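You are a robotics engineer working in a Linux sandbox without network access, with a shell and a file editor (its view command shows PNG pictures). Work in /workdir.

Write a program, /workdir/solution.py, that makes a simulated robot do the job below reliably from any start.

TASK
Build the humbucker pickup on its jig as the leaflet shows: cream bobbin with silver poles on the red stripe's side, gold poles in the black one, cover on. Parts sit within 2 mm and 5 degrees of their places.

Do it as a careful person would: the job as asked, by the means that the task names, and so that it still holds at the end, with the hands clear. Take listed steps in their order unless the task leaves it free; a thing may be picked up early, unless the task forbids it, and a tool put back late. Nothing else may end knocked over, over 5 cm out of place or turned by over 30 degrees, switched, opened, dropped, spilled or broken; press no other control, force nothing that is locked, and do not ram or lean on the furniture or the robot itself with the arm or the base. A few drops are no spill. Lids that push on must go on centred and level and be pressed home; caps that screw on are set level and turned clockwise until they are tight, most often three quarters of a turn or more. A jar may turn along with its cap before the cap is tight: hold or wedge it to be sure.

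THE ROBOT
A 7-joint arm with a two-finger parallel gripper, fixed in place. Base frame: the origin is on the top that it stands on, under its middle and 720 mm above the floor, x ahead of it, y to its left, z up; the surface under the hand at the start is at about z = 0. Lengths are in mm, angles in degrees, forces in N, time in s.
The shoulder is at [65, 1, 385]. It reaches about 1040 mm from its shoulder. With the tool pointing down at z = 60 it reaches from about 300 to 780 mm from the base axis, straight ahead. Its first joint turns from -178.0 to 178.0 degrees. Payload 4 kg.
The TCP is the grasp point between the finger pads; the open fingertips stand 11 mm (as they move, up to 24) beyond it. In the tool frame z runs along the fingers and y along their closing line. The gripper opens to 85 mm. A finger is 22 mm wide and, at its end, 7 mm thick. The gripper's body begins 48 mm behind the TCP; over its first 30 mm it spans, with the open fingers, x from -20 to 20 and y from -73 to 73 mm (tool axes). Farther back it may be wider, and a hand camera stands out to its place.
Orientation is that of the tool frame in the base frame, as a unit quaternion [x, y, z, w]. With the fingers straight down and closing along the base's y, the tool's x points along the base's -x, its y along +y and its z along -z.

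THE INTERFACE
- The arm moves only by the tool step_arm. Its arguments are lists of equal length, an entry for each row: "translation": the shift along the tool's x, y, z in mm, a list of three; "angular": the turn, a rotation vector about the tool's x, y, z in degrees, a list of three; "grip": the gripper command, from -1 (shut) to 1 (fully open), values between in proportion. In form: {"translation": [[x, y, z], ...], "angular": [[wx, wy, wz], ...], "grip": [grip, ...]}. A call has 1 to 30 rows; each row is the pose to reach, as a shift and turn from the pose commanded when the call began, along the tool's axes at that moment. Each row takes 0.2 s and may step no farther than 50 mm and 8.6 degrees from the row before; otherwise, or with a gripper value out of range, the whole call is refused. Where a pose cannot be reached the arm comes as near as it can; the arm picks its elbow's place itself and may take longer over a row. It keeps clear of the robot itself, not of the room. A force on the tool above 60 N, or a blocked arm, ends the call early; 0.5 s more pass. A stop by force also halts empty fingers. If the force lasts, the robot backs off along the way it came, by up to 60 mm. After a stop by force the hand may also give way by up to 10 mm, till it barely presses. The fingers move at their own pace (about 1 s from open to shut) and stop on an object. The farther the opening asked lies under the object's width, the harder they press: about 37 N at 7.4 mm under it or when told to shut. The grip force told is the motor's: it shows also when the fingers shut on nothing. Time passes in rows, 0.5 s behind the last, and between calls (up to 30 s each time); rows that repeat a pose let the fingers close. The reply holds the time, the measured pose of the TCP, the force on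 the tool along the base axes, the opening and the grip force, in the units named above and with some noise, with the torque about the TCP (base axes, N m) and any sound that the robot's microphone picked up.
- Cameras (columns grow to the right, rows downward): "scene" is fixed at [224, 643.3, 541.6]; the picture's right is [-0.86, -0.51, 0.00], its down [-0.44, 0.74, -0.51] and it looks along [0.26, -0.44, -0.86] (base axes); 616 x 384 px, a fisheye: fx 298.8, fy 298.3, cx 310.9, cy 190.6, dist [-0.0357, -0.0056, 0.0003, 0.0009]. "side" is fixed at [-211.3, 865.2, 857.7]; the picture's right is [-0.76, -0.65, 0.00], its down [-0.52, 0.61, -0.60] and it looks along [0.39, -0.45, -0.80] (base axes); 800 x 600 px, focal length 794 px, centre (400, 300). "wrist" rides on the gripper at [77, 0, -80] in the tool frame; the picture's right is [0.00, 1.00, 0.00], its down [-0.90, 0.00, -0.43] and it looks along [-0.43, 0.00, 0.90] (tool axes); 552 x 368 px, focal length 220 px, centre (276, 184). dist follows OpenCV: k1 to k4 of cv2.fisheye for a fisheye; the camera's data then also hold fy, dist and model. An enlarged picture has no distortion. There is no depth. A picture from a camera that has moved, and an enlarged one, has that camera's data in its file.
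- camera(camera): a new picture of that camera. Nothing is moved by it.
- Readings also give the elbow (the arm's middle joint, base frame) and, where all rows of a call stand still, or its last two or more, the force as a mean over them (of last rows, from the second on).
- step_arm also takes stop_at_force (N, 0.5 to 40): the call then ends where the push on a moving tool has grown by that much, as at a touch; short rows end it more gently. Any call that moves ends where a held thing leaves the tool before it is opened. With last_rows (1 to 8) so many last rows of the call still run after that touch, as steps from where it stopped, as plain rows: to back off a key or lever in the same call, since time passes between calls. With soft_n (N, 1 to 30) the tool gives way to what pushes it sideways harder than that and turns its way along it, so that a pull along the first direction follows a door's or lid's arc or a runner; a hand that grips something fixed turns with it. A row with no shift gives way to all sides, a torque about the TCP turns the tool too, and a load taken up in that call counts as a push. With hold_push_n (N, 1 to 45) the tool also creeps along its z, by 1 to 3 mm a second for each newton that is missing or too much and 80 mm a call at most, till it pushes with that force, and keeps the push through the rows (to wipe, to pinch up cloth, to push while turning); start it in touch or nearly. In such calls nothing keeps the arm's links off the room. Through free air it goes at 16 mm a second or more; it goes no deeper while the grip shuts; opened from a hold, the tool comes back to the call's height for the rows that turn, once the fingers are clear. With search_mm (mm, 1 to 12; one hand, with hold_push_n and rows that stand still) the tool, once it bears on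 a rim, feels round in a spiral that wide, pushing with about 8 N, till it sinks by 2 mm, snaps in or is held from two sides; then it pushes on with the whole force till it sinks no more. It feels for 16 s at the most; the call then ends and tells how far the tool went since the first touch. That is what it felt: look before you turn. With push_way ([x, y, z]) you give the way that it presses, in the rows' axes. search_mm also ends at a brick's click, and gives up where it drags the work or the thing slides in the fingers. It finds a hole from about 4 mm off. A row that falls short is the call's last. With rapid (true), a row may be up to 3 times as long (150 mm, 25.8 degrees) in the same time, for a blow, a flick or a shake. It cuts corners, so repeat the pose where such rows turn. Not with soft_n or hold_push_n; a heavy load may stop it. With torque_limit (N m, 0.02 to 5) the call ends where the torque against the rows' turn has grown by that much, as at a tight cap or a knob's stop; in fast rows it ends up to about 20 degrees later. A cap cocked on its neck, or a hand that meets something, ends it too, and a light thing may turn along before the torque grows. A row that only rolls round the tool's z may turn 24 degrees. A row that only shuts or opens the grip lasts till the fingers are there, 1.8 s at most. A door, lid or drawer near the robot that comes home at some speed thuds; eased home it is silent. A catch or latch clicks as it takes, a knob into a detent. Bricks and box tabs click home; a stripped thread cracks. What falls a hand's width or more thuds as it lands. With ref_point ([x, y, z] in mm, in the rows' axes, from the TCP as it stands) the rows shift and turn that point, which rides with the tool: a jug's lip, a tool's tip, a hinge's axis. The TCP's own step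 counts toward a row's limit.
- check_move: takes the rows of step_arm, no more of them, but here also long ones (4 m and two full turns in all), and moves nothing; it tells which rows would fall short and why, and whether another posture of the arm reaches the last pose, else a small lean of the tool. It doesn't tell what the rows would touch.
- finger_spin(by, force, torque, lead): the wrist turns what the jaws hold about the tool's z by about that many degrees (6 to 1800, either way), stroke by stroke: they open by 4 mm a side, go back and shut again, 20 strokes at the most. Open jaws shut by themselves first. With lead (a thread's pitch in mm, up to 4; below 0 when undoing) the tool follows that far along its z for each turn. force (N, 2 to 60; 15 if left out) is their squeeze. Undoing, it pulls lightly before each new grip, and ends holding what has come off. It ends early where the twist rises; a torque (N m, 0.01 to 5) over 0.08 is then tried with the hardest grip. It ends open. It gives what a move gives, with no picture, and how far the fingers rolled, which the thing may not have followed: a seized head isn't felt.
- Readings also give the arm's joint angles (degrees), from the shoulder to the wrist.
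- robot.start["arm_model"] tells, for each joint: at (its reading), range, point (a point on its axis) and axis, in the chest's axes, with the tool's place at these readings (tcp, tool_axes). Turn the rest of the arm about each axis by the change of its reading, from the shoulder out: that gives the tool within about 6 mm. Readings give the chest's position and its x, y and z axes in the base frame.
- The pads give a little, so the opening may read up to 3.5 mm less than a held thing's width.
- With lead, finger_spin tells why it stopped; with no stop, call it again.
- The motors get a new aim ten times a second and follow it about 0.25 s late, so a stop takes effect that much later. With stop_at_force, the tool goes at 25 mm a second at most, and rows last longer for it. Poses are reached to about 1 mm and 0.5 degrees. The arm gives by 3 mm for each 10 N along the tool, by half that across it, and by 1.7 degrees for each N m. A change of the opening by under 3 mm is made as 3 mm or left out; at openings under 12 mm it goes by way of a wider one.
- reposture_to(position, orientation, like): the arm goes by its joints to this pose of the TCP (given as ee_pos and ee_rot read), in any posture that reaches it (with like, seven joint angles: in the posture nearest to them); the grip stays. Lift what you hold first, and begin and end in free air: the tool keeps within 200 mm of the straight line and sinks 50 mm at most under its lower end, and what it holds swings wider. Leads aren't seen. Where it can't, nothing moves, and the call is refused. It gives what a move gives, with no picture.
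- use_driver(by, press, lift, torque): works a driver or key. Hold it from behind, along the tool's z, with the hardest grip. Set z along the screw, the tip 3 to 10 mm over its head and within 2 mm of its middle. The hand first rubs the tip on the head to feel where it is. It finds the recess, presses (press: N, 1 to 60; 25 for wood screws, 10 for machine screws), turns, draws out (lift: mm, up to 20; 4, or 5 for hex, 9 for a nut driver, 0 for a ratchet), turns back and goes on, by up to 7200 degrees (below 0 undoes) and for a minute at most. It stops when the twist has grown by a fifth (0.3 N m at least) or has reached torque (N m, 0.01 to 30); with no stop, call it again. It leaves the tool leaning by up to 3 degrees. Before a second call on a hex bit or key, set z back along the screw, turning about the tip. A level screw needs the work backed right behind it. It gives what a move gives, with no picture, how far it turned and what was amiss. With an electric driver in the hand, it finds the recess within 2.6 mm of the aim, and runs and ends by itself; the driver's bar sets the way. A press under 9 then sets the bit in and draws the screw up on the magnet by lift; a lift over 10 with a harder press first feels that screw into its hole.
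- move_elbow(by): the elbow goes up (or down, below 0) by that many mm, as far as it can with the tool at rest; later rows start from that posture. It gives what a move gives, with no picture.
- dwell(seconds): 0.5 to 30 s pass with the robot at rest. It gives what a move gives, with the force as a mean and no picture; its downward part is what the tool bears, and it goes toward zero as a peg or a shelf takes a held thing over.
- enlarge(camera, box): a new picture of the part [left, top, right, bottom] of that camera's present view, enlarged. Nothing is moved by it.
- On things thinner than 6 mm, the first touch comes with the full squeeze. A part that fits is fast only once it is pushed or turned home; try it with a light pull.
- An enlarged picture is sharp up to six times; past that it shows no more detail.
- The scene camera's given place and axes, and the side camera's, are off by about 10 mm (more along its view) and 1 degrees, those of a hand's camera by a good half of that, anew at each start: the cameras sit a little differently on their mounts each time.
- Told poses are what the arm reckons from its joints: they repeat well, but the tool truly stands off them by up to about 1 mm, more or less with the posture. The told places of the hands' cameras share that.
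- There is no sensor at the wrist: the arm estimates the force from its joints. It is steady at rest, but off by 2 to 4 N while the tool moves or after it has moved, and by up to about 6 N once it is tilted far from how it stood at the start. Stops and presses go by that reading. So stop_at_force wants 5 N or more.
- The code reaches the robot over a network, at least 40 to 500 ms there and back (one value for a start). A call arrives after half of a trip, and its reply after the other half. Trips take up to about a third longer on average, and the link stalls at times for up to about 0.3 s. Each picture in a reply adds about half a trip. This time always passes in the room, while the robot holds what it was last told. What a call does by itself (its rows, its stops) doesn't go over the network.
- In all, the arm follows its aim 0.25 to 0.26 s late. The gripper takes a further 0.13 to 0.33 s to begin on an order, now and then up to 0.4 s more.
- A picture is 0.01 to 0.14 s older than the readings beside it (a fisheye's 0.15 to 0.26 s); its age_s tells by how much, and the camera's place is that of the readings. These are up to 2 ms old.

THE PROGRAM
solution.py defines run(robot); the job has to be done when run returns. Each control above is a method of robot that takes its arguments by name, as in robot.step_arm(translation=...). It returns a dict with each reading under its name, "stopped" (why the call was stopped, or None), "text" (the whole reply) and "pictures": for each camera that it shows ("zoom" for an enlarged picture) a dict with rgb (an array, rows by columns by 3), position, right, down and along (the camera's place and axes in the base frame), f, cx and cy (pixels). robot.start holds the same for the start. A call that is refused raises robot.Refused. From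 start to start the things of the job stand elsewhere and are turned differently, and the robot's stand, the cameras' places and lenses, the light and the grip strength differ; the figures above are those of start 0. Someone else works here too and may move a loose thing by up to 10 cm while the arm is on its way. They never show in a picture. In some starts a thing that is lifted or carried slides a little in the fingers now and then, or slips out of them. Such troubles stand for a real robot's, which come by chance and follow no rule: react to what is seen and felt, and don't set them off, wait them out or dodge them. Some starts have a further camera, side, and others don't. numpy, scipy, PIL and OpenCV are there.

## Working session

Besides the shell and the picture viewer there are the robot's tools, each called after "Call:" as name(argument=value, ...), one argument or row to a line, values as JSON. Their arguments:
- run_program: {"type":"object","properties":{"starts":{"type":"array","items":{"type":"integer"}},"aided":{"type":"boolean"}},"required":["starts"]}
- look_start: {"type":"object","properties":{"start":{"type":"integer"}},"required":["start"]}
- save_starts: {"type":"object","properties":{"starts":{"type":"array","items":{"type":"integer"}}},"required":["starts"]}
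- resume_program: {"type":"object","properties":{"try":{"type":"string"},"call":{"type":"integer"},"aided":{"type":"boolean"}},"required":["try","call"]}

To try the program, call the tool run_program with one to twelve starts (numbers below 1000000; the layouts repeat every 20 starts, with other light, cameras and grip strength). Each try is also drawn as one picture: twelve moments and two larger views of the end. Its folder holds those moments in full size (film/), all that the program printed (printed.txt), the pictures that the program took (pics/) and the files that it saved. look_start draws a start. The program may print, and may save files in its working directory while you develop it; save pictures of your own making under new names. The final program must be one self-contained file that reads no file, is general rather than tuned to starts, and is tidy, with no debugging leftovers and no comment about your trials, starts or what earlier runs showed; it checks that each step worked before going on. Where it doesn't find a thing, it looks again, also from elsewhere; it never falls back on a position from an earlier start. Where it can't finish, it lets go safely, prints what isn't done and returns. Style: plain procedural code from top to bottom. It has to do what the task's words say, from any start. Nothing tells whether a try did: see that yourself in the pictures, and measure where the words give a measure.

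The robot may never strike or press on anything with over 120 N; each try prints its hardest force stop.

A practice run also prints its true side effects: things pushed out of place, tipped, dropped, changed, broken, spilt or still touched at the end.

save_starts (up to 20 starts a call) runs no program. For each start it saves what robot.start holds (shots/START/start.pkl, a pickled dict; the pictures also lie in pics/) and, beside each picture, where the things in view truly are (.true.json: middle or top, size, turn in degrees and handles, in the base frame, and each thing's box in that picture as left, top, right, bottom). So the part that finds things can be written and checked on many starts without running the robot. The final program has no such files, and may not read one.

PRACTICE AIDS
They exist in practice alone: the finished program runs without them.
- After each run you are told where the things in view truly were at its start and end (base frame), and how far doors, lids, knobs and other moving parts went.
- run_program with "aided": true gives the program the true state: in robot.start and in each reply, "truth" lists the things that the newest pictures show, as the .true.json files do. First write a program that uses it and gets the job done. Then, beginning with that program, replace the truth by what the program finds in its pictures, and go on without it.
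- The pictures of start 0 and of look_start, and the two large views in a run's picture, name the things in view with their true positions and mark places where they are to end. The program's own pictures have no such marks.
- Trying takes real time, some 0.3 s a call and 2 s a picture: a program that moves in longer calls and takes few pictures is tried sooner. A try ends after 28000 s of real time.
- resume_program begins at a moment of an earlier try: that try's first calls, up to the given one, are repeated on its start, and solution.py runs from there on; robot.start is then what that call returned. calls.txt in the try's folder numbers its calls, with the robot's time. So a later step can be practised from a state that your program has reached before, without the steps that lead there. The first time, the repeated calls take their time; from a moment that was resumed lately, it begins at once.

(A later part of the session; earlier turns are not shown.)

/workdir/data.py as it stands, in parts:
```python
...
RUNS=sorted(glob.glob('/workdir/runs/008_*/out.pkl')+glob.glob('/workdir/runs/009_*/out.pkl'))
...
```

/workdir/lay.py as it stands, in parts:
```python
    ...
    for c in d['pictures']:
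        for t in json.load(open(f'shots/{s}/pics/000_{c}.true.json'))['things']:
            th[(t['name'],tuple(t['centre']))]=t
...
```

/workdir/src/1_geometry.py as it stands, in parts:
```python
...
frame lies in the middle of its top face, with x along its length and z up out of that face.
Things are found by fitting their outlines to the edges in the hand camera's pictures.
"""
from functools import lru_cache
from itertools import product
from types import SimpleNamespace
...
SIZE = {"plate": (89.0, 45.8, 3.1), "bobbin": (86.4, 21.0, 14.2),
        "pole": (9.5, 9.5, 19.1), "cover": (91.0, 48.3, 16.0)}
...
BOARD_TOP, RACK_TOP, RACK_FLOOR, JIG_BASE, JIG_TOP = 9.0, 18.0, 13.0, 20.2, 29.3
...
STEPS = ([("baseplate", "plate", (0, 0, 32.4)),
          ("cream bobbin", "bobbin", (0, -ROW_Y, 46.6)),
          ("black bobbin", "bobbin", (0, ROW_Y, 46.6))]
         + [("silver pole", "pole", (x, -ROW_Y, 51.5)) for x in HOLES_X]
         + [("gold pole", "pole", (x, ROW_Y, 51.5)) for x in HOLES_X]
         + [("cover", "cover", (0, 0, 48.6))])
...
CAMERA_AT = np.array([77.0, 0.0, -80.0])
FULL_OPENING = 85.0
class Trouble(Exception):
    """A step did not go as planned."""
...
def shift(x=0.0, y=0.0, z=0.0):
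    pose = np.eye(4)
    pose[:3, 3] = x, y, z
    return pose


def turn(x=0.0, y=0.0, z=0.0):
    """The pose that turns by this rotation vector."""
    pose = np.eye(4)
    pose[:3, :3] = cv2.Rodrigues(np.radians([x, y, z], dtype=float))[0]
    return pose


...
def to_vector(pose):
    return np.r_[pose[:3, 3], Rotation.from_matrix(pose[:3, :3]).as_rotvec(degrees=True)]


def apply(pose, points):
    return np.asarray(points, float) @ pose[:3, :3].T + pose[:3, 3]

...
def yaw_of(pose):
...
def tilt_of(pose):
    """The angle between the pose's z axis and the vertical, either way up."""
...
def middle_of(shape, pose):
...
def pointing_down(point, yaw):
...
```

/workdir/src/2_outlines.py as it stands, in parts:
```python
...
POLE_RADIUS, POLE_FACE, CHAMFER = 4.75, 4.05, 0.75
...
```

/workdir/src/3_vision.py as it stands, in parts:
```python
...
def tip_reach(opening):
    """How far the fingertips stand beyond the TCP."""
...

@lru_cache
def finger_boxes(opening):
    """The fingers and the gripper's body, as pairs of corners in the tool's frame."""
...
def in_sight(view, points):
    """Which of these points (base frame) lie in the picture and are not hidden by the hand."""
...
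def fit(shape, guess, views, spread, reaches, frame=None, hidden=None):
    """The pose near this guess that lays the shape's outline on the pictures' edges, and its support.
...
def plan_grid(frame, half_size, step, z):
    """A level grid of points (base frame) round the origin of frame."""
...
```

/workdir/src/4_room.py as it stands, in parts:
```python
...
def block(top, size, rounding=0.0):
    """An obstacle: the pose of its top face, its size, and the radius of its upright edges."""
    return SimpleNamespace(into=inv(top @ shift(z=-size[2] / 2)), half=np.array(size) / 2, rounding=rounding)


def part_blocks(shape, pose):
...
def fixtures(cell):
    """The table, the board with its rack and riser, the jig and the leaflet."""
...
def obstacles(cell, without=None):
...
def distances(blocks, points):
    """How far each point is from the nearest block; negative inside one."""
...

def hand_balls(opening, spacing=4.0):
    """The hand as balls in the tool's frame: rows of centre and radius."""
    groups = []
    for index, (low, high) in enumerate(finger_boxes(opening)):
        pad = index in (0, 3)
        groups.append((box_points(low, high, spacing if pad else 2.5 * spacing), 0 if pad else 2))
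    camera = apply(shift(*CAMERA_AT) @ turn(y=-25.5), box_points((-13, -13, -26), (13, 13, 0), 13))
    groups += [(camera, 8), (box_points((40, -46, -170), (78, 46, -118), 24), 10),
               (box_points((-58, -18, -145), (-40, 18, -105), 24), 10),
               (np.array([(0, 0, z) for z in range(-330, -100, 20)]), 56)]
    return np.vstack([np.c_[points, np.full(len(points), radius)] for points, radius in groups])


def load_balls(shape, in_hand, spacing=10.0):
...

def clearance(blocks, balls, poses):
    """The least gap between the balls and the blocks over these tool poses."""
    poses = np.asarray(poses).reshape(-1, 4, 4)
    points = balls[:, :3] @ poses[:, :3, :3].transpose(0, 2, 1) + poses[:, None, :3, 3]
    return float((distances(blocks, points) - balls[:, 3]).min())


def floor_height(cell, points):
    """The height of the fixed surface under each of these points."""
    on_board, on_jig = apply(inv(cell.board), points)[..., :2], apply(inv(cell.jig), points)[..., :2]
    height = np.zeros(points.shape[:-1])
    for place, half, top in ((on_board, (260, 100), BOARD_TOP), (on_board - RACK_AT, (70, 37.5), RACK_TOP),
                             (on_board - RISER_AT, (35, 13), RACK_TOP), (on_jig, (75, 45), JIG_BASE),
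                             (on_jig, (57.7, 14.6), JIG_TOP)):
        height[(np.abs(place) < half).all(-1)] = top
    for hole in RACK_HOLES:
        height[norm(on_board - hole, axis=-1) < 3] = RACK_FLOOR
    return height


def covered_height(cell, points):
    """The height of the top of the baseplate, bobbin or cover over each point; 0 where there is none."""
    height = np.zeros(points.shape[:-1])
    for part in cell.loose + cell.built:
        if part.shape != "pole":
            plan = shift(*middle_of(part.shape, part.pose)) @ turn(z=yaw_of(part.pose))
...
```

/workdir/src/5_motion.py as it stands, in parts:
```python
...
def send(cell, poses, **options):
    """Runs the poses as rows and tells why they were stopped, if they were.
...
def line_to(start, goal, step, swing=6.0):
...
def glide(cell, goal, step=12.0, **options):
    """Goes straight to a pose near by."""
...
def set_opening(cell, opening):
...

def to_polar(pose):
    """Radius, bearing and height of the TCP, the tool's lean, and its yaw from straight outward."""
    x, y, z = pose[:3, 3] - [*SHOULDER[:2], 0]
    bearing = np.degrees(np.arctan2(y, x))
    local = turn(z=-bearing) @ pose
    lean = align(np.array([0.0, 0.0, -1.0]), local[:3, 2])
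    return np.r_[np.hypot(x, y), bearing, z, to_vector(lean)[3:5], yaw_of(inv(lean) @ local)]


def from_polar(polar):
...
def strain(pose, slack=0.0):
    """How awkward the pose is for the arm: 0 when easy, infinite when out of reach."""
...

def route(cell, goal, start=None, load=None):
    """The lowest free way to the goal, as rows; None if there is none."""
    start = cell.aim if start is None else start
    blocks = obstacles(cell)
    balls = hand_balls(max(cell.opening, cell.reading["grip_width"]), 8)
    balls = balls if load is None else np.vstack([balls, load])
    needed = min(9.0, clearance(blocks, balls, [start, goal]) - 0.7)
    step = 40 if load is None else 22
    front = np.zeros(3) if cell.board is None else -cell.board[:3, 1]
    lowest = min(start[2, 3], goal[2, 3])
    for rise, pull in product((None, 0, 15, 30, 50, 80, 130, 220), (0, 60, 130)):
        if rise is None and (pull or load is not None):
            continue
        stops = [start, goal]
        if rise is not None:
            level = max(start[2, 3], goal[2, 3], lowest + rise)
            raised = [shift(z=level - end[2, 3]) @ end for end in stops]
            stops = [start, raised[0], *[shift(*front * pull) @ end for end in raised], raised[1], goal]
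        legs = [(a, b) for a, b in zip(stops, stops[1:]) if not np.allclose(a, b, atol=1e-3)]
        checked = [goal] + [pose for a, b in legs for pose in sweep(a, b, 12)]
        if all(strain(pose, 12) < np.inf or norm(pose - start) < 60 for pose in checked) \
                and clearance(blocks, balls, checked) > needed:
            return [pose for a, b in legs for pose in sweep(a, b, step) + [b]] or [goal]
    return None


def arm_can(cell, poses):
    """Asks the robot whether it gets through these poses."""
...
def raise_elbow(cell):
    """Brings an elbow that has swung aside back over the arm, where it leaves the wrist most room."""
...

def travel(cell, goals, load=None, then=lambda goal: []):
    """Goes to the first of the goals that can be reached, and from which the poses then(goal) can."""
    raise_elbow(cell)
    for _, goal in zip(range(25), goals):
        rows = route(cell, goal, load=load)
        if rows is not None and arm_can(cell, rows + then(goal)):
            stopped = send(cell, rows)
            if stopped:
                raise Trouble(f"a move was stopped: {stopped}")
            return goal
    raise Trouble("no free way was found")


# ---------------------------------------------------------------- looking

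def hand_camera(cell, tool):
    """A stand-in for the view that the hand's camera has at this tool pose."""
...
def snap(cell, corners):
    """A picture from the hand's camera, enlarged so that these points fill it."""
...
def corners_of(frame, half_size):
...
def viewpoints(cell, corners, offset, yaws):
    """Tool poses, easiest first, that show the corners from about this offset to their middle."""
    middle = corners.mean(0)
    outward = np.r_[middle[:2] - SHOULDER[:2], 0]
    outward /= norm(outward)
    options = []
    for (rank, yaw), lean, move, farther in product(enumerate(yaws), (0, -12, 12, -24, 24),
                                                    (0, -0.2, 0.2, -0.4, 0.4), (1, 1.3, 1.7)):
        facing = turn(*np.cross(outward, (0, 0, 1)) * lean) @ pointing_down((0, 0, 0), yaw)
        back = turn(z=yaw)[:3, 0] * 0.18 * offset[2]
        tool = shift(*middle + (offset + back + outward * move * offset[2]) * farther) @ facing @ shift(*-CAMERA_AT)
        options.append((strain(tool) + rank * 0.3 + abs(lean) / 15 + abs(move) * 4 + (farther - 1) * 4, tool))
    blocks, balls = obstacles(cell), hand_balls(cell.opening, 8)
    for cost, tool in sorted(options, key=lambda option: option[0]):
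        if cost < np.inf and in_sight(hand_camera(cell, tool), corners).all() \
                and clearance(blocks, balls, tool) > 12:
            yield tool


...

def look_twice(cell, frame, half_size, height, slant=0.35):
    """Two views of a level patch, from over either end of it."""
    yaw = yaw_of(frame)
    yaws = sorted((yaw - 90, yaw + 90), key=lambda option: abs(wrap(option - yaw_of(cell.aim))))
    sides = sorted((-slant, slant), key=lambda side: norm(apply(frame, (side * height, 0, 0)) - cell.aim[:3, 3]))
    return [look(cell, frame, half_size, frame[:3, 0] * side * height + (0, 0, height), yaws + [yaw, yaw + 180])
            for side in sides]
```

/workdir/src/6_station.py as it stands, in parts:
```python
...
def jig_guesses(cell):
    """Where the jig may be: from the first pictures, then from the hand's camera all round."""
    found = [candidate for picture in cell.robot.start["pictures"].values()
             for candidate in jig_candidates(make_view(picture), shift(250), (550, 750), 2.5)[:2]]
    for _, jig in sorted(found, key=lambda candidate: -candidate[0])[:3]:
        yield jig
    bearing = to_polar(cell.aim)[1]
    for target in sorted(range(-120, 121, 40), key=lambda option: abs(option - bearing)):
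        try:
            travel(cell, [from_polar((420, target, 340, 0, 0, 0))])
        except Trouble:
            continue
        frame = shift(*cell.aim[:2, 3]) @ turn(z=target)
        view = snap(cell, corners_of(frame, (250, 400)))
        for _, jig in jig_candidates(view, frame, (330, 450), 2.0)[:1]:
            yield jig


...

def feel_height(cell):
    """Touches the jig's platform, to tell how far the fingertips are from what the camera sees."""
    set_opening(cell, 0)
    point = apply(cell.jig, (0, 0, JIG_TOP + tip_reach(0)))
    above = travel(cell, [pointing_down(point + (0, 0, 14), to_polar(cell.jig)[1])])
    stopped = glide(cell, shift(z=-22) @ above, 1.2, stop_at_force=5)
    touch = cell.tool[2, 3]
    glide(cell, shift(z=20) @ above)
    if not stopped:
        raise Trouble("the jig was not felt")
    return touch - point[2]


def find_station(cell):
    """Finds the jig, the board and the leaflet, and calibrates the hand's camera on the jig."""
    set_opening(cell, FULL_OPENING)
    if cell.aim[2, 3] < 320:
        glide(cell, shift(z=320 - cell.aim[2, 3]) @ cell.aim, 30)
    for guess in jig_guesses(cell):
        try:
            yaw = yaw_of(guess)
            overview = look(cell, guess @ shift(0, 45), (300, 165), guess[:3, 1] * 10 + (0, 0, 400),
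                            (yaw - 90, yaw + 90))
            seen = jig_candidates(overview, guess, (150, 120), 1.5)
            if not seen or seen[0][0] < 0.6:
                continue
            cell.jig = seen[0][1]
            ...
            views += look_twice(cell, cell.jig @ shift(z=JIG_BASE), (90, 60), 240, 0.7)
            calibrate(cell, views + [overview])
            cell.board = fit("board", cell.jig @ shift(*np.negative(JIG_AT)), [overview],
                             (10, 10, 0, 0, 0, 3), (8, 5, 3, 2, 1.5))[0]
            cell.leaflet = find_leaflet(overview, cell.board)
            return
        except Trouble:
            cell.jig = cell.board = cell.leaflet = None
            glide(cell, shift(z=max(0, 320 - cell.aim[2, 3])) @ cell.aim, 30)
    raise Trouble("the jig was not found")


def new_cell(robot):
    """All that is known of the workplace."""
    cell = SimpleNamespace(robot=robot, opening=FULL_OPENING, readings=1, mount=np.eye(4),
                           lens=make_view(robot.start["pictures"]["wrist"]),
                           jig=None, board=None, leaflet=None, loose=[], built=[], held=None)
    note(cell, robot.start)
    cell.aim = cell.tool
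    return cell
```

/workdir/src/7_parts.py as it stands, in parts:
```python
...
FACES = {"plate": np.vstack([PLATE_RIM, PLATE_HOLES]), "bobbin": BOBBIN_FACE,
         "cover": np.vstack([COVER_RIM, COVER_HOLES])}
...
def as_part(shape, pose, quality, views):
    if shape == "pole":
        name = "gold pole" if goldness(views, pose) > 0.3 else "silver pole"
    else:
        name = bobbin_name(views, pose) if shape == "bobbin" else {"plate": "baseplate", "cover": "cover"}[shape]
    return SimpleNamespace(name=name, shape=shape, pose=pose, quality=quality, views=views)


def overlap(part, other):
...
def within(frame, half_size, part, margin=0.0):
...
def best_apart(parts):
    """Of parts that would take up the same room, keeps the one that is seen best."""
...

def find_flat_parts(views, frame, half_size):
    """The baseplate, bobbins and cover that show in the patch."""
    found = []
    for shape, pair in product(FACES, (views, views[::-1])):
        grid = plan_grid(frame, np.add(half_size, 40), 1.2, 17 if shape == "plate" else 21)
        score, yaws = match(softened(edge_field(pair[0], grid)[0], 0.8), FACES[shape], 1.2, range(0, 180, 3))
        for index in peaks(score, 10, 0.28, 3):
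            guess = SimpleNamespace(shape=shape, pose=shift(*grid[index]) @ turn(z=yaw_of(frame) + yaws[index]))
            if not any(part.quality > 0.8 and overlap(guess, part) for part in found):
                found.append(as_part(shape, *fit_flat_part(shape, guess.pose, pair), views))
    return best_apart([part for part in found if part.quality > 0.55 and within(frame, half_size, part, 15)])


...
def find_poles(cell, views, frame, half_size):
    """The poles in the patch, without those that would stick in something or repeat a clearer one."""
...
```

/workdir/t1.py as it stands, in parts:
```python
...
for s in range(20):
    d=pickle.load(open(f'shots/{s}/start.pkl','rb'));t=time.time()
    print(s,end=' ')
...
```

```bash
cd /workdir
python3 - <<'E'
p='src/1_geometry.py'; s=open(p).read()
s=s.replace("from itertools","from heapq import heapify, heappop, heappush\nfrom itertools")
open(p,'w').write(s)

p='src/4_room.py'; s=open(p).read()
s=s.replace("def hand_balls","@lru_cache\ndef hand_balls")
a=s.index('def clearance'); b=s.index('def floor_height')
s=s[:a]+'''def clearance(blocks, balls, poses):
    """The least gap between the balls and the blocks over these tool poses, up to 30 mm."""
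    poses = np.asarray(poses).reshape(-1, 4, 4)
    points = (balls[:, :3] @ poses[:, :3, :3].transpose(0, 2, 1) + poses[:, None, :3, 3]).reshape(-1, 3)
    radii = np.tile(balls[:, 3], len(poses))
    soles, least = points[:, 2] - radii, 30.0
    for b in blocks:
        near = soles < b.top + least
        if near.any():
            least = min(least, (distances([b], points[near]) - radii[near]).min())
    return float(least)


def hidden_by(parts):
    """A test for the points that these parts hide from an eye."""
    blocks = [b for part in parts for b in part_blocks(part.shape, part.pose)[:2]]

    def hidden(eye, points):
        rays = (eye - points) / norm(eye - points, axis=1, keepdims=True)
        return distances(blocks, points[:, None] + np.arange(2, 80, 2.5)[:, None] * rays[:, None]).min(1) < 0.5

    return hidden


'''+s[b:]
s=s.replace('''    return SimpleNamespace(into=inv(top @ shift(z=-size[2] / 2)), half=np.array(size) / 2, rounding=rounding)
''','''    middle, half = top @ shift(z=-size[2] / 2), np.array(size) / 2
    return SimpleNamespace(into=inv(middle), half=half, rounding=rounding,
                           top=middle[2, 3] + np.abs(middle[2, :3]) @ half)
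''')
open(p,'w').write(s)

p='src/5_motion.py'; s=open(p).read()
a=s.index('def travel'); b=s.index('# ---------------------------------------------------------------- looking')
s=s[:a]+'''def travel(cell, plans):
    """Goes to the stop of the first plan that the arm can follow to its goal, and returns that plan."""
    raise_elbow(cell)
    for _, plan in zip(range(25), plans):
        rows = route(cell, plan.stop)
        if rows is not None and arm_can(cell, rows + [plan.goal]):
            stopped = send(cell, rows + [plan.stop])
            if stopped:
                raise Trouble(f"a move was stopped: {stopped}")
            return plan
    raise Trouble("no free way was found")


def cheapest(plans, surcharge):
    """The plans in the order of their cost plus a surcharge, which is worked out only where needed."""
    queue = [(plan.cost, index, False) for index, plan in enumerate(plans)]
    heapify(queue)
    while queue and queue[0][0] < np.inf:
        cost, index, complete = heappop(queue)
        if complete:
            yield plans[index]
        else:
            heappush(queue, (cost + surcharge(plans[index]), index, True))


'''+s[b:]
s=s.replace("def route(cell, goal, start=None, load=None):","def route(cell, goal):").replace("    start = cell.aim if start is None else start\n    blocks = obstacles(cell)\n","    start, blocks = cell.aim, obstacles(cell)\n")
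s=s.replace('''    balls = hand_balls(max(cell.opening, cell.reading["grip_width"]), 8)
    balls = balls if load is None else np.vstack([balls, load])
''','''    balls = hand_balls(round(cell.reading["grip_width"]), 8)
    if cell.held:
        balls = np.vstack([balls, load_balls(cell.held.shape, cell.held.in_hand)])
''').replace("step = 40 if load is None else 22","step = 22 if cell.held else 40").replace("(pull or load is not None)","(pull or cell.held)")
a=s.index('    options = []\n    for (rank, yaw)'); b=s.index('def look_twice')
s=s[:a]+'''    plans = []
    for (rank, yaw), lean, move, farther in product(enumerate(yaws), (0, -12, 12, -24, 24),
                                                    (0, -0.2, 0.2, -0.4, 0.4), (1, 1.3, 1.7)):
        facing = turn(*np.cross(outward, (0, 0, 1)) * lean) @ pointing_down((0, 0, 0), yaw)
        back = turn(z=yaw)[:3, 0] * 0.18 * offset[2]
        tool = shift(*middle + (offset + back + outward * move * offset[2]) * farther) @ facing @ shift(*-CAMERA_AT)
        cost = strain(tool) + rank * 0.3 + abs(lean) / 15 + abs(move) * 4 + (farther - 1) * 4
        plans.append(SimpleNamespace(cost=cost, stop=tool, goal=tool))
    blocks, balls = obstacles(cell), hand_balls(cell.opening, 8)

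    def surcharge(plan):
        usable = in_sight(hand_camera(cell, plan.stop), corners).all() and clearance(blocks, balls, plan.stop) > 12
        return 0 if usable else np.inf

    return cheapest(plans, surcharge)


def look(cell, frame, half_size, offset, yaws):
    corners = corners_of(frame, half_size)
    travel(cell, viewpoints(cell, corners, np.array(offset, float), yaws))
    return snap(cell, corners)


'''+s[b:]
s=s.replace('"""Tool poses, easiest first, that show','"""Plans for tool poses, easiest first, that show')
s=s.replace('''def to_polar''','''def rise(cell, height):
    """Backs straight up until the TCP is at least this high."""
    if cell.aim[2, 3] < height:
        glide(cell, shift(z=height - cell.aim[2, 3]) @ cell.aim, 25)


def to_polar''')
open(p,'w').write(s)

p='src/6_station.py'; s=open(p).read()
a=s.index('def feel_height'); b=s.index('def find_station')
s=s[:a]+s[b:]
s=s.replace('''    if cell.aim[2, 3] < 320:
        glide(cell, shift(z=320 - cell.aim[2, 3]) @ cell.aim, 30)
''','''    rise(cell, 320)
''').replace('''            glide(cell, shift(z=max(0, 320 - cell.aim[2, 3])) @ cell.aim, 30)
''','''            rise(cell, 320)
''').replace('''            travel(cell, [from_polar((420, target, 340, 0, 0, 0))])
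''','''            stop = from_polar((420, target, 340, 0, 0, 0))
            travel(cell, [SimpleNamespace(stop=stop, goal=stop)])
''').replace("loose=[], built=[], held=None)","loose=[], built=[], held=None, surveys=0)")
open(p,'w').write(s)

p='src/7_parts.py'; s=open(p).read()
s=s.replace('''def find_flat_parts(views, frame, half_size):
    """The baseplate, bobbins and cover that show in the patch."""
    found = []
    for shape, pair in product(FACES, (views, views[::-1])):
        grid = plan_grid(frame, np.add(half_size, 40), 1.2, 17 if shape == "plate" else 21)
''','''def levelled(cell, part):
    """Takes the small errors of height and lean out of a flat part that lies on a level floor."""
    length, width, height = SIZE[part.shape]
    floor = floor_height(cell, corners_of(part.pose, (length / 6, width / 6))).max()
    if tilt_of(part.pose) < 8 and abs(part.pose[2, 3] - height - floor) < 2.5:
        part.pose = shift(*part.pose[:2, 3], floor + height) @ turn(z=yaw_of(part.pose))
    return part


def find_flat_parts(cell, views, frame, half_size, levels):
    """The loose baseplate, bobbins and cover in the patch, with their tops near one of these heights."""
    found = []
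    shapes = {shape for _, shape, _ in STEPS[len(cell.built):]} & set(FACES)
    for shape, level, pair in product(sorted(shapes), levels, (views, views[::-1])):
        grid = plan_grid(frame, np.add(half_size, 40), 1.2, level - 4 * (shape == "plate"))
''')
s=s.replace('''    return best_apart([part for part in found if part.quality > 0.55 and within(frame, half_size, part, 15)])''','''    return [levelled(cell, part) for part in found if part.quality > 0.5 and within(frame, half_size, part, 15)
            and not any(overlap(part, built) for built in cell.built)]''')
s=s.replace("quality=quality, views=views)","quality=quality, failures=0)")
s+='''def inspect(cell, patches, half_size, height, slant=0.35):
    """Looks at these patches of the bench, and renews what is known of the loose parts in them."""
    set_opening(cell, FULL_OPENING)
    seen = []
    for frame in patches:
        try:
            seen.append((look_twice(cell, frame, np.add(half_size, 14), height, slant), frame, half_size))
        except Trouble:
            rise(cell, 150)
    before = cell.loose
    cell.loose = [part for part in before if not any(within(frame, half_size, part, -3) for _, frame, _ in seen)]
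    for patch in seen:
        over_jig = cell.surveys > 1 or len(patches) == 1
        cell.loose = best_apart(cell.loose + find_flat_parts(cell, *patch, (21, 35, 50) if over_jig else (21,)))
    for patch in seen:
        cell.loose = best_apart(cell.loose + find_poles(cell, *patch))
    for part, old in product(cell.loose, before):
        if part.name == old.name and overlap(part, old):
            part.failures = old.failures
    cell.loose = [part for part in cell.loose if part.quality > 0.45 or still_needed(cell, part.name)
                  > sum(other.name == part.name and other.quality > part.quality for other in cell.loose)]


def still_needed(cell, name):
    return sum(step[0] == name for step in STEPS) - sum(part.name == name for part in cell.built)


def survey(cell):
    """Looks over the board and the bench round it; from other places and wider each time."""
    xs, ys, slant = SURVEYS[min(cell.surveys, len(SURVEYS) - 1)]
    cell.surveys += 1
    spots = [(x, y) for row, y in enumerate(ys) for x in xs[::(-1) ** row]]
    inspect(cell, [cell.board @ shift(x, y, 15) for x, y in spots], (105, 92), 250, slant)


SURVEYS = [((205, 0, -205), (-115, 65), 0.35)] * 2 + [((300, 100, -100, -300), (-200, -30, 100), 0.45)]


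'''
open(p,'w').write(s)
E
cat > src/8_planning.py <<'E'
# ---------------------------------------------------------------- planning grasps and placings

GRIP_DEPTHS = {"plate": (6, 4, 2.4), "bobbin": (8, 5, 3.5), "pole": (8, 6, 4.2), "cover": (9, 6, 4)}
ENGAGEMENT = {"plate": 8.7, "bobbin": 10.0, "pole": 14.0, "cover": 14.0}
PAD_HALF_WIDTH, TURNING_LEAN = 11.0, 50.0
REGRASP_COST = 6.0


def hand_gap(blocks, openings, tools):
    return min(clearance(blocks, hand_balls(opening), tools) for opening in openings)


def squared(shape, in_hand):
    """The pose in the hand that a part takes once the jaws have shut on it."""
    middle = middle_of(shape, in_hand)
    up = in_hand[:3, 2] * (-1 if in_hand[2, 2] > 0 else 1)
    pitch = np.degrees(np.arctan2(-up[0], -up[2]))
    return shift(middle[0], 0, middle[2]) @ turn(y=pitch) @ turn(x=180) @ shift(z=SIZE[shape][2] / 2)


def upright_grasps(part):
    """Costs and poses of the fingertips for taking a part from above."""
    height = SIZE[part.shape][2]
    if part.shape == "pole":
        yaws, alongs, rolls = range(0, 360, 15), (0, -5, 5), (0,)
    else:
        yaws, alongs = (0, 180), (0, -12, 12, -24, 24)
        rolls = range(-35, 36, 5) if tilt_of(part.pose) > 4 else (0, -6, 6, -12, 12)
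    for yaw, along, roll, pitch in product(yaws, alongs, rolls, (0, -8, 8, -16, 16, -24, 24)):
        askew = abs(roll) > 8
        depths = [height / 2 + more for more in (5, 3.5, 2, 0.5)] if askew else GRIP_DEPTHS[part.shape]
        for rank, depth in enumerate(depths):
            cost = abs(pitch) / 10 + abs(roll) / 5 + abs(along) / max(alongs) * 1.5 + rank * 0.7
            yield cost, askew, (part.pose @ turn(z=yaw) @ shift(along, 0, -height / 2) @ turn(x=roll)
                                @ shift(z=height / 2 - depth) @ turn(y=pitch) @ turn(x=180))


def lying_grasps(part):
    """The same for a pole that lies or leans: at a slant by one end, to turn it upright, else square on."""
    middle = middle_of("pole", part.pose)
    for end, facing, (rank, below) in product((1, -1), (0, 180), enumerate((3.7, 3.0))):
        axis = part.pose[:3, 2] * end
        slope = np.degrees(np.arcsin(axis[2]))
        along_pole = shift(*middle) @ turn(z=np.degrees(np.arctan2(axis[1], axis[0]))) @ turn(y=-slope)
        for lean, corner in product((TURNING_LEAN, TURNING_LEAN + 10, TURNING_LEAN - 5), (4.5, 6, 3)):
            if lean - slope <= TURNING_LEAN + 3:
                cost = abs(lean - TURNING_LEAN) / 8 + abs(corner - 4.5) / 3 + rank + facing / 90
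                yield cost, True, (along_pole @ shift(corner, 0, -below) @ turn(y=lean) @ shift(-PAD_HALF_WIDTH)
                                   @ turn(z=180 - facing) @ turn(x=180))
        for lean, along in product((0, 10, 20), (0, 4, 8)):
            yield (5 + lean / 10 + along / 5 + rank, True,
                   along_pole @ shift(along, 0, -below) @ turn(y=lean) @ turn(z=facing) @ turn(x=180))


def grasps(cell, part, seat):
    """Plans for taking the part, the best first; those that can seat it at once are preferred."""
    width = SIZE[part.shape][1]
    lying = part.shape == "pole" and tilt_of(part.pose) > 10
    plans = []
    for cost, regrasp, tips in (lying_grasps if lying else upright_grasps)(part):
        goal = tips @ shift(z=-tip_reach(width))
        away = np.array([0, 0, 1]) - goal[:3, 1] * goal[2, 1]
        stop = shift(*away / norm(away) * 34) @ goal
        turning = abs(to_polar(goal)[5] - to_polar(cell.aim)[5]) / 400
        plans.append(SimpleNamespace(cost=cost + strain(goal) + turning + REGRASP_COST * regrasp,
                                     goal=goal, stop=stop, regrasp=regrasp))
    others, itself = obstacles(cell, without=part), part_blocks(part.shape, part.pose)[:1]

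    def surcharge(plan):
        way = line_to(plan.stop, plan.goal, 12)
        if strain(plan.stop, 10) == np.inf or hand_gap(others, [width], plan.goal) < 0.6:
            return np.inf
        gaps = {width + spare: min(hand_gap(others, [width + spare], way) + 0.5, 3.5 + spare / 100,
                                   hand_gap(itself, [width + spare], plan.goal) - 0.5) for spare in (6, 10, 15)}
        plan.opening = max(gaps, key=lambda opening: min(gaps[opening], 3.6) - opening / 1000)
        if gaps[plan.opening] < 1.1:
            return np.inf
        later = 0.0
        if not plan.regrasp:
            in_hand = squared(part.shape, inv(plan.goal) @ part.pose)
            later = min([REGRASP_COST] + [placing.cost for placing in placings(cell, part, in_hand, seat)])
        return max(0, 3.5 - gaps[plan.opening]) / 2 + later

    return cheapest(plans, surcharge)


def placings(cell, part, in_hand, seat):
    """Plans for bringing a held part to its seat; play tells how far over it the fingers must stop."""
    width = SIZE[part.shape][1]
    blocks, plans = obstacles(cell, without=part), []
    for yaw in (0, 180, 90, -90) if part.shape == "pole" else (0, 180):
        seated = seat @ turn(z=yaw) @ inv(in_hand)
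        if tilt_of(seated) > 30 or strain(seated) == np.inf:
            continue
        for play in np.arange(-1, ENGAGEMENT[part.shape] - 3.9):
            goal = shift(z=play) @ seated
            if hand_gap(blocks, [width, width + 5], goal) > 0.5:
                plans.append(SimpleNamespace(cost=strain(seated) + (abs(yaw) == 90) * 1.5, yaw=yaw, play=play,
                                             goal=goal, stop=shift(z=ENGAGEMENT[part.shape] + 14) @ seated))
                break
    return sorted(plans, key=lambda plan: plan.cost)


def resting_places(cell, part):
    """Plans for setting a held part down on a free stretch of the board, upright if the hand can."""
    length, width, height = SIZE[part.shape]
    upright = tilt_of(part.in_hand) < 95 - TURNING_LEAN + 3
    lie = shift(z=height) if upright else shift(z=POLE_RADIUS) @ turn(y=90) @ shift(z=height / 2)
    if not upright and (lie @ inv(part.in_hand))[2, 2] > 0:
        lie = lie @ turn(z=180)
    raised = obstacles(cell)[2:]
    load = load_balls(part.shape, part.in_hand)
    plans = []
    for x, y in product(range(-230, 231, 20), range(-70, 71, 14)):
        spot = cell.board @ shift(x, y, BOARD_TOP)
        room = min(distances(raised, apply(spot, (0, 0, 3))), 270 - abs(x), 112 - abs(y))
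        radius = to_polar(spot)[0]
        cost = (max(0, 45 + length / 3 - room) / 8 + abs(radius - (420 if upright else 500)) / 120
                + norm(spot[:2, 3] - cell.aim[:2, 3]) / 400)
        for yaw in range(0, 360, 30 if upright else 180) if room > width / 2 + 14 else ():
            goal = spot @ turn(z=yaw) @ lie @ inv(part.in_hand)
            if (np.abs(apply(inv(cell.board) @ goal, load[:, :3])[:, :2]) < (260, 100)).all():
                plans.append(SimpleNamespace(cost=cost + strain(goal) + abs(to_polar(goal)[5]) / 180,
                                             goal=goal, stop=shift(z=30) @ goal))

    def surcharge(plan):
        gap = min(hand_gap(raised, [width + 12], plan.goal), clearance(raised, load, plan.goal) - 6)
        return max(0, 12 - gap) / 4 if gap > 4 else np.inf

    return cheapest(plans, surcharge)


E
cat > src/9_job.py <<'E'
# ---------------------------------------------------------------- handling a part

SEEN_WELL = {"plate": 0.45, "bobbin": 0.55, "pole": 0.3, "cover": 0.55}


def surround(part, margin):
    """The corners of a box round the part."""
    length, width, height = SIZE[part.shape]
    length = 113 if part.shape == "plate" else length
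    return apply(part.pose, list(product((-length / 2 - margin, length / 2 + margin),
                                         (-width / 2 - margin, width / 2 + margin), (-height - margin, margin))))


def is_gripping(cell):
    return cell.held is not None and cell.reading["grip_width"] > SIZE[cell.held.shape][1] - 3.6


def check_grip(cell, stopped=None):
    if not is_gripping(cell):
        raise Trouble(f"the {cell.held.name} is not in the fingers")


def confirm(cell, part):
    """Looks at the part from just over it; returns how far it stands off what was thought."""
    view = snap(cell, surround(part, 6))
    middle = shift(*middle_of(part.shape, part.pose))
    upright_pole = part.shape == "pole" and tilt_of(part.pose) < 10
    pose, quality = fit(part.shape, part.pose, [view], (2, 2, 0, 0, 0, 0 if upright_pole else 3),
                        (3, 2, 1.5, 1, 0.7, 0.5), middle,
                        hidden_by([other for other in cell.loose + cell.built if other is not part]))
    if quality < SEEN_WELL[part.shape] or as_part(part.shape, pose, quality, [view]).name != part.name:
        raise Trouble(f"the {part.name} is not where it was seen")
    change, part.pose = pose @ inv(part.pose), pose
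    return change


def pick(cell, part, seat):
    """Takes the part and lifts it; tells whether it has to be set down and taken anew."""
    width = SIZE[part.shape][1]
    set_opening(cell, width + 10)
    plan = travel(cell, grasps(cell, part, seat))
    set_opening(cell, plan.opening)
    change = confirm(cell, part)
    stop, goal = change @ plan.stop, change @ plan.goal
    away = (stop - goal)[:3, 3] / norm((stop - goal)[:3, 3])
    sinking = tip_reach(width) - tip_reach(plan.opening)
    on_floor = hand_gap(fixtures(cell), [width], shift(*away * -1.5) @ goal) < 0
    glide(cell, stop)
    stopped = glide(cell, shift(*away * (-sinking - 3) * on_floor) @ goal, 3, stop_at_force=7)
    if (cell.tool - goal)[:3, 3] @ away > 2.5:
        glide(cell, stop)
        raise Trouble(f"the fingers met something on their way to the {part.name}")
    if stopped:
        glide(cell, shift(*away * (sinking + 0.7)) @ cell.tool)
    set_opening(cell, width - 8)
    part.in_hand = squared(part.shape, inv(cell.tool) @ part.pose)
    cell.loose.remove(part)
    cell.held = part
    check_grip(cell)
    askew = abs(cell.reading["grip_width"] - width) > 1.5
    glide(cell, shift(z=30) @ cell.aim, 8)
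    check_grip(cell)
    return plan.regrasp or askew


def measure_in_hand(cell):
    """Finds how the part sits in the fingers, where it may have slid or swung."""
    part = cell.held
    part.pose = cell.tool @ part.in_hand
    view = snap(cell, surround(part, 7))
    pads = view.tool @ shift(z=tip_reach(SIZE[part.shape][1]) - 4)
    best = part.pose, -1.0
    for slide, sink, swing in sorted(product((0, -4, 4), (0, 4), (0, -10, 10)), key=np.count_nonzero):
        guess = pads @ shift(slide, 0, sink) @ turn(y=swing) @ inv(pads) @ view.tool @ part.in_hand
        best = max(best, fit(part.shape, guess, [view], (2, 0.6, 1, 1, 2, 0.7), (2.5, 1.5, 1, 0.7, 0.5, 0.4), pads),
                   key=lambda result: result[1])
        if best[1] > SEEN_WELL[part.shape] + 0.25:
            break
    if best[1] < SEEN_WELL[part.shape]:
        raise Trouble(f"the {part.name} does not sit well in the fingers")
    part.pose, part.in_hand = best[0], inv(view.tool) @ best[0]


def move_jig(cell, jig):
    for part in cell.built:
        part.pose = jig @ inv(cell.jig) @ part.pose
    cell.jig = jig


def track_jig(cell):
    """Measures the jig anew from where the hand is, and returns the picture."""
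    view = snap(cell, corners_of(cell.jig @ shift(z=JIG_BASE), (82, 52)))
    hidden = hidden_by(cell.built + cell.loose + ([cell.held] if cell.held else []))
    jig, quality = fit("jig", cell.jig, [view], (2, 2, 0, 0, 0, 1), (3, 2, 1, 0.7, 0.5), hidden=hidden)
    if quality < 0.55:
        raise Trouble("the jig is not where it was")
    move_jig(cell, jig)
    return view


def let_go(cell):
    part, cell.held = cell.held, None
    set_opening(cell, cell.reading["grip_width"] + 6)
    part.pose = cell.tool @ part.in_hand
    return part


def set_down(cell):
    """Puts the held part on a free stretch of the board."""
    plan = travel(cell, resting_places(cell, cell.held))
    check_grip(cell)
    if glide(cell, shift(z=-4) @ plan.goal, 3, stop_at_force=6):
        glide(cell, shift(z=0.5) @ cell.tool)
    part = let_go(cell)
    part.pose = plan.goal @ part.in_hand
    cell.loose.append(part)
    glide(cell, shift(z=40) @ cell.aim, 6)
    return part


def insert(cell, place):
    """Brings the held part over its seat, aims it by sight, and lowers it until it is well in."""
    part = cell.held
    plan = travel(cell, placings(cell, part, part.in_hand, cell.jig @ shift(*place)))
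    for _ in range(3):
        check_grip(cell)
        measure_in_hand(cell)
        track_jig(cell)
        plans = [again for again in placings(cell, part, part.in_hand, cell.jig @ shift(*place))
                 if again.yaw == plan.yaw]
        if not plans:
            break
        plan = plans[0]
        glide(cell, plan.stop)
        glide(cell, shift(z=-10) @ plan.stop, 5)
        glide(cell, plan.goal, 1.2, stop_at_force=8)
        check_grip(cell)
        if (cell.tool @ part.in_hand)[2, 3] - place[2] < max(plan.play, 0) + 2:
            let_go(cell)
            glide(cell, shift(z=45) @ cell.aim, 8)
            return
        glide(cell, plan.stop, 6)
    raise Trouble(f"the {part.name} does not go in")


def seat_error(cell, part, view):
    """How far over its seat the part stands in this view; infinite if it is not there."""
    spread = (0.4, 0.4, 3, 0, 0, 0) if part.shape == "pole" else (0.4, 0.4, 3, 3, 3, 0.5)
    hidden = hidden_by([other for other in cell.built if other is not part])
    pose, quality = max((fit(part.shape, shift(z=z) @ part.pose, [view], spread, (1.5, 1, 0.7, 0.5), hidden=hidden)
                         for z in (0, 3, 6, 10)), key=lambda result: result[1])
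    if quality < SEEN_WELL[part.shape]:
        return np.inf
    off = to_vector(inv(part.pose) @ pose)
    return max(norm(off[:3]), norm(off[3:]) / 2.5)


def verify(cell, part):
    track_jig(cell)
    error = seat_error(cell, part, snap(cell, surround(part, 10)))
    if error > 1.5:
        raise Trouble(f"the {part.name} is not seated")


# ---------------------------------------------------------------- the job

def look_closely(cell, point, shape):
    half_size, height = ((55, 40), 150) if shape == "pole" else ((85, 60), 200)
    inspect(cell, [shift(*point[:2], 15) @ turn(z=yaw_of(cell.board))], half_size, height)


def choose(cell, name):
    """The loose part of this name that is easiest to take."""
    stock = [part for part in cell.loose if part.name == name]
    if len(stock) < still_needed(cell, name):
        survey(cell)
        stock = [part for part in cell.loose if part.name == name]
    if not stock:
        raise Trouble(f"no {name} was found")
    return min(stock, key=lambda part: part.failures + (tilt_of(part.pose) > 10) * 0.5 - part.quality)


def fit_part(cell, name, shape, place):
    """One step of the leaflet."""
    for _ in range(10):
        part = None
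        try:
            part = choose(cell, name)
            if pick(cell, part, cell.jig @ shift(*place)):
                look_closely(cell, set_down(cell).pose[:3, 3], shape)
                continue
            insert(cell, place)
            part.pose = cell.jig @ shift(*place)
            verify(cell, part)
            cell.built.append(part)
            return
        except Trouble as trouble:
            print(f"{trouble}; trying again")
            recover(cell, part)
    raise Trouble(f"the {name} could not be fitted")


def recover(cell, part):
    """Frees the hand and looks at where things went wrong."""
    spots = [cell.aim[:3, 3]] if cell.held else []
    if is_gripping(cell):
        spots = [set_down(cell).pose[:3, 3]]
    elif cell.held:
        let_go(cell)
    rise(cell, 110)
    if part is not None:
        part.failures += 1
        for point in spots or [part.pose[:3, 3]]:
            look_closely(cell, point, part.shape)


def run(robot):
    cell = new_cell(robot)
    try:
        find_station(cell)
        survey(cell)
        for step in STEPS:
            fit_part(cell, *step)
        print("The pickup is built.")
    except (Trouble, robot.Refused) as trouble:
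        print(f"Stopped: {trouble}. Not fitted: {', '.join(step[0] for step in STEPS[len(cell.built):])}.")
    rise(cell, 180)
E
./build.sh; cat > t8.py <<'E'
# offline grasp feasibility on all layouts from truth
from data import *
import json,time,sys
def truth_cell(s):
    d=pickle.load(open(f'shots/{s}/start.pkl','rb')); th={}
    for c in d['pictures']:
        for t in json.load(open(f'shots/{s}/pics/000_{c}.true.json'))['things']: th[(t['name'],tuple(t['centre']))]=t
    return list(th.values())
for f in RUNS:
    d=load(f); cell=d['cell']; cell.surveys=1
    try: cell.loose=pickle.load(open(f.replace('out','loose'),'rb'))
    except Exception:
        cell.loose=L.best_apart([p for fr,h,vs in d['views'] for p in L.find_flat_parts(cell,vs,fr,h,(21,))])
        cell.loose=[p for p in L.best_apart(cell.loose+[p for fr,h,vs in d['views'] for p in L.find_poles(cell,vs,fr,h)]) if p.quality>.32]
        pickle.dump(cell.loose,open(f.replace('out','loose'),'wb'))
    cell.aim=L.from_polar((450,L.to_polar(cell.jig)[1],150,0,0,0)); out=[]; t0=time.time()
    for name,shape,place in L.STEPS:
        c=[p for p in cell.loose if p.name==name]
        if not c: out.append('none'); continue
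        p=c[0]; seat=cell.jig@L.shift(*place); plan=next(L.grasps(cell,p,seat),None); cell.loose.remove(p)
        if plan is None: out.append(f'{name[:2]} FAIL')
        else:
            p.in_hand=L.squared(shape,L.inv(plan.goal)@p.pose); pl=L.placings(cell,p,p.in_hand,seat)
            s=f"{name[:2]} c{plan.cost:.1f}"+(f" t{L.tilt_of(plan.goal):.0f}" if L.tilt_of(plan.goal)>1 else '')+(f" o{plan.opening-L.SIZE[shape][1]:.0f}" if abs(plan.opening-L.SIZE[shape][1]-10)>1 else '')
            if plan.regrasp or not pl:
                r=next(L.resting_places(cell,p),None); s+=' REST '+('none' if r is None else f"{L.apply(L.inv(cell.board),r.goal[:3,3]).round()} t{L.tilt_of(r.goal):.0f}")
            else: s+=f" p{pl[0].play:.0f}"+(f" y{pl[0].yaw}" if abs(pl[0].yaw)==90 else '')
            out.append(s)
        p.pose=seat; cell.built.append(p)
    print(d['name'][9:],' | '.join(out),round(time.time()-t0),flush=True)
E
export OMP_NUM_THREADS=1 OPENBLAS_NUM_THREADS=1; python3 t8.py
```

```text
13 ba c0.0 p-1 | cr c0.1 p-1 | bl c0.7 p6 | si c0.0 p4 | si c0.0 p4 | si c1.6 t8 p6 | none | go c0.0 p4 | go c2.4 t24 p9 | go c0.0 p4 | none | co c0.8 t8 p-1 7
19 ba c1.4 t8 p-1 | cr c0.1 p-1 | bl c2.1 t17 o6 p6 | si c0.0 p4 | si c6.7 t45 o15 REST [228.  66.  36.] t40 | si c0.0 o15 p4 | si c0.0 o15 p4 | go c0.0 p4 | go c0.8 p4 | go c0.0 p4 | go c0.0 o15 p4 | co c0.2 p-1 11
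5 ba c0.0 p-1 | cr c0.2 p-1 | bl c11.8 t4 REST [150.  28.  37.] t0 | si c0.5 p4 | si c0.0 p4 | si c0.0 o15 p4 | si c1.1 t8 p6 | go c0.4 p4 | go c8.2 t47 o15 REST [132.  39.  32.] t45 | go c0.0 p4 | go c7.0 t50 o15 REST [112.  52.  35.] t40 | co c0.1 p-1 11
21 ba c0.0 p-1 | cr c0.2 p-1 | bl c0.9 p6 | si c0.0 p4 | si c0.8 o15 p4 | si c0.3 p4 | si c0.0 p4 | go c0.0 p4 | go c0.0 p4 | go c1.6 t16 p7 | go c0.0 p4 | co c0.0 p-1 9
22 ba c0.5 p-1 | cr c0.2 p-1 | bl c0.9 p6 | si c0.0 p4 | si c0.0 p4 | si c0.0 o15 p4 | si c0.0 o15 p4 | go c0.0 p4 | go c0.1 o15 p4 | go c0.0 o15 p4 | go c0.1 p4 | co c0.1 p-1 9
23 ba c0.8 t8 p-1 | cr c0.9 t8 p-1 | bl c0.8 p6 | si c0.0 p4 | si c0.2 p4 | si c0.0 p4 | none | go c0.0 p4 | go c0.0 p4 | go c0.0 p4 | go c0.0 p4 | co c0.0 p-1 8
24 ba c0.7 p-1 | cr c0.2 p-1 | bl c1.0 p6 | si c0.2 o15 p4 | si c0.0 o15 p4 | si c0.0 p4 | si c0.0 o15 p4 | go c0.0 o15 p4 | go c0.1 p4 | go c0.0 p4 | go c0.8 o15 p4 | co c0.1 p-1 9
26 ba c0.4 p-1 | cr c0.1 p-1 | bl c0.7 p6 | si c0.0 p4 | si c0.0 o15 p4 | si c0.0 p4 | si c0.0 p4 | go c0.0 p4 | go c0.0 o15 p4 | go c0.8 t8 p6 | go c0.0 p4 | co c9.8 t3 o6 REST [140.  34.  33.] t0 11
27 ba c0.1 p-1 | cr c0.1 p-1 | bl c0.8 p6 | si c0.6 o15 p4 | si c12.4 o15 REST [130.  56.  35.] t0 | si c0.0 o15 p4 | si c0.0 p4 | go c0.0 p4 | go c0.2 o15 p4 | go c0.0 p4 | go c0.0 p4 | co c0.1 p-1 9
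28 ba c0.9 t8 p-1 | cr c0.1 p-1 | bl c1.0 t14 o6 p6 | si c0.0 o15 p4 | si c0.0 p4 | si c0.8 t8 p6 | si c0.0 p4 | go c0.0 o15 p4 | go c0.0 p4 | go c0.1 p4 | go c0.0 o15 p4 | co c0.2 p-1 11
29 ba c0.3 p-1 | cr c0.2 p-1 | bl c12.5 t5 REST [126.  42.  35.] t8 | si c0.6 p4 | si c0.0 p4 | si c0.0 p4 | si c0.0 p4 | go c0.0 p4 | go c0.0 p4 | go c0.0 p4 | go c0.0 o15 p4 | co c0.2 p-1 12
32 ba c0.8 p-1 | cr c0.3 p-1 | bl c1.1 p6 | si c0.0 p4 | si c0.0 p4 | si c0.0 p4 | si c0.0 p4 | go c0.0 p4 | go c0.0 p4 | go c8.9 t47 o15 REST [131.  39.  32.] t45 | go c0.0 o15 p4 | co c0.0 p-1 10
35 ba c0.5 p-1 | cr c0.1 p-1 | bl c0.8 p6 | si c0.0 p4 | si c0.0 p4 | si c6.9 t13 o6 REST [132.  38.  35.] t40 | si c0.0 p4 | go c0.8 t8 p6 | go c0.0 p4 | go c0.0 p4 | go c6.1 t42 o15 REST [132.  38.  35.] t40 | co c0.1 p-1 9
37 ba c0.0 p-1 | cr c0.0 p-1 | bl c0.9 p6 | si c0.0 p4 | si c0.1 p4 | si c1.1 t8 p6 | si c0.0 p4 | go c0.0 p4 | go c0.2 o15 p4 | go c0.8 t8 p6 | go c0.9 t8 p6 | co c0.0 p-1 9
38 ba c0.1 p-1 | cr c0.0 p-1 | bl c0.8 p6 | si c0.0 p4 | si c0.0 o15 p4 | si c0.0 p4 | si c0.6 p4 | go c0.0 p4 | go c0.0 p4 | go c0.8 t8 p6 | go c6.5 t43 o15 REST [132.  38.  35.] t40 | co c0.9 p-1 9
```

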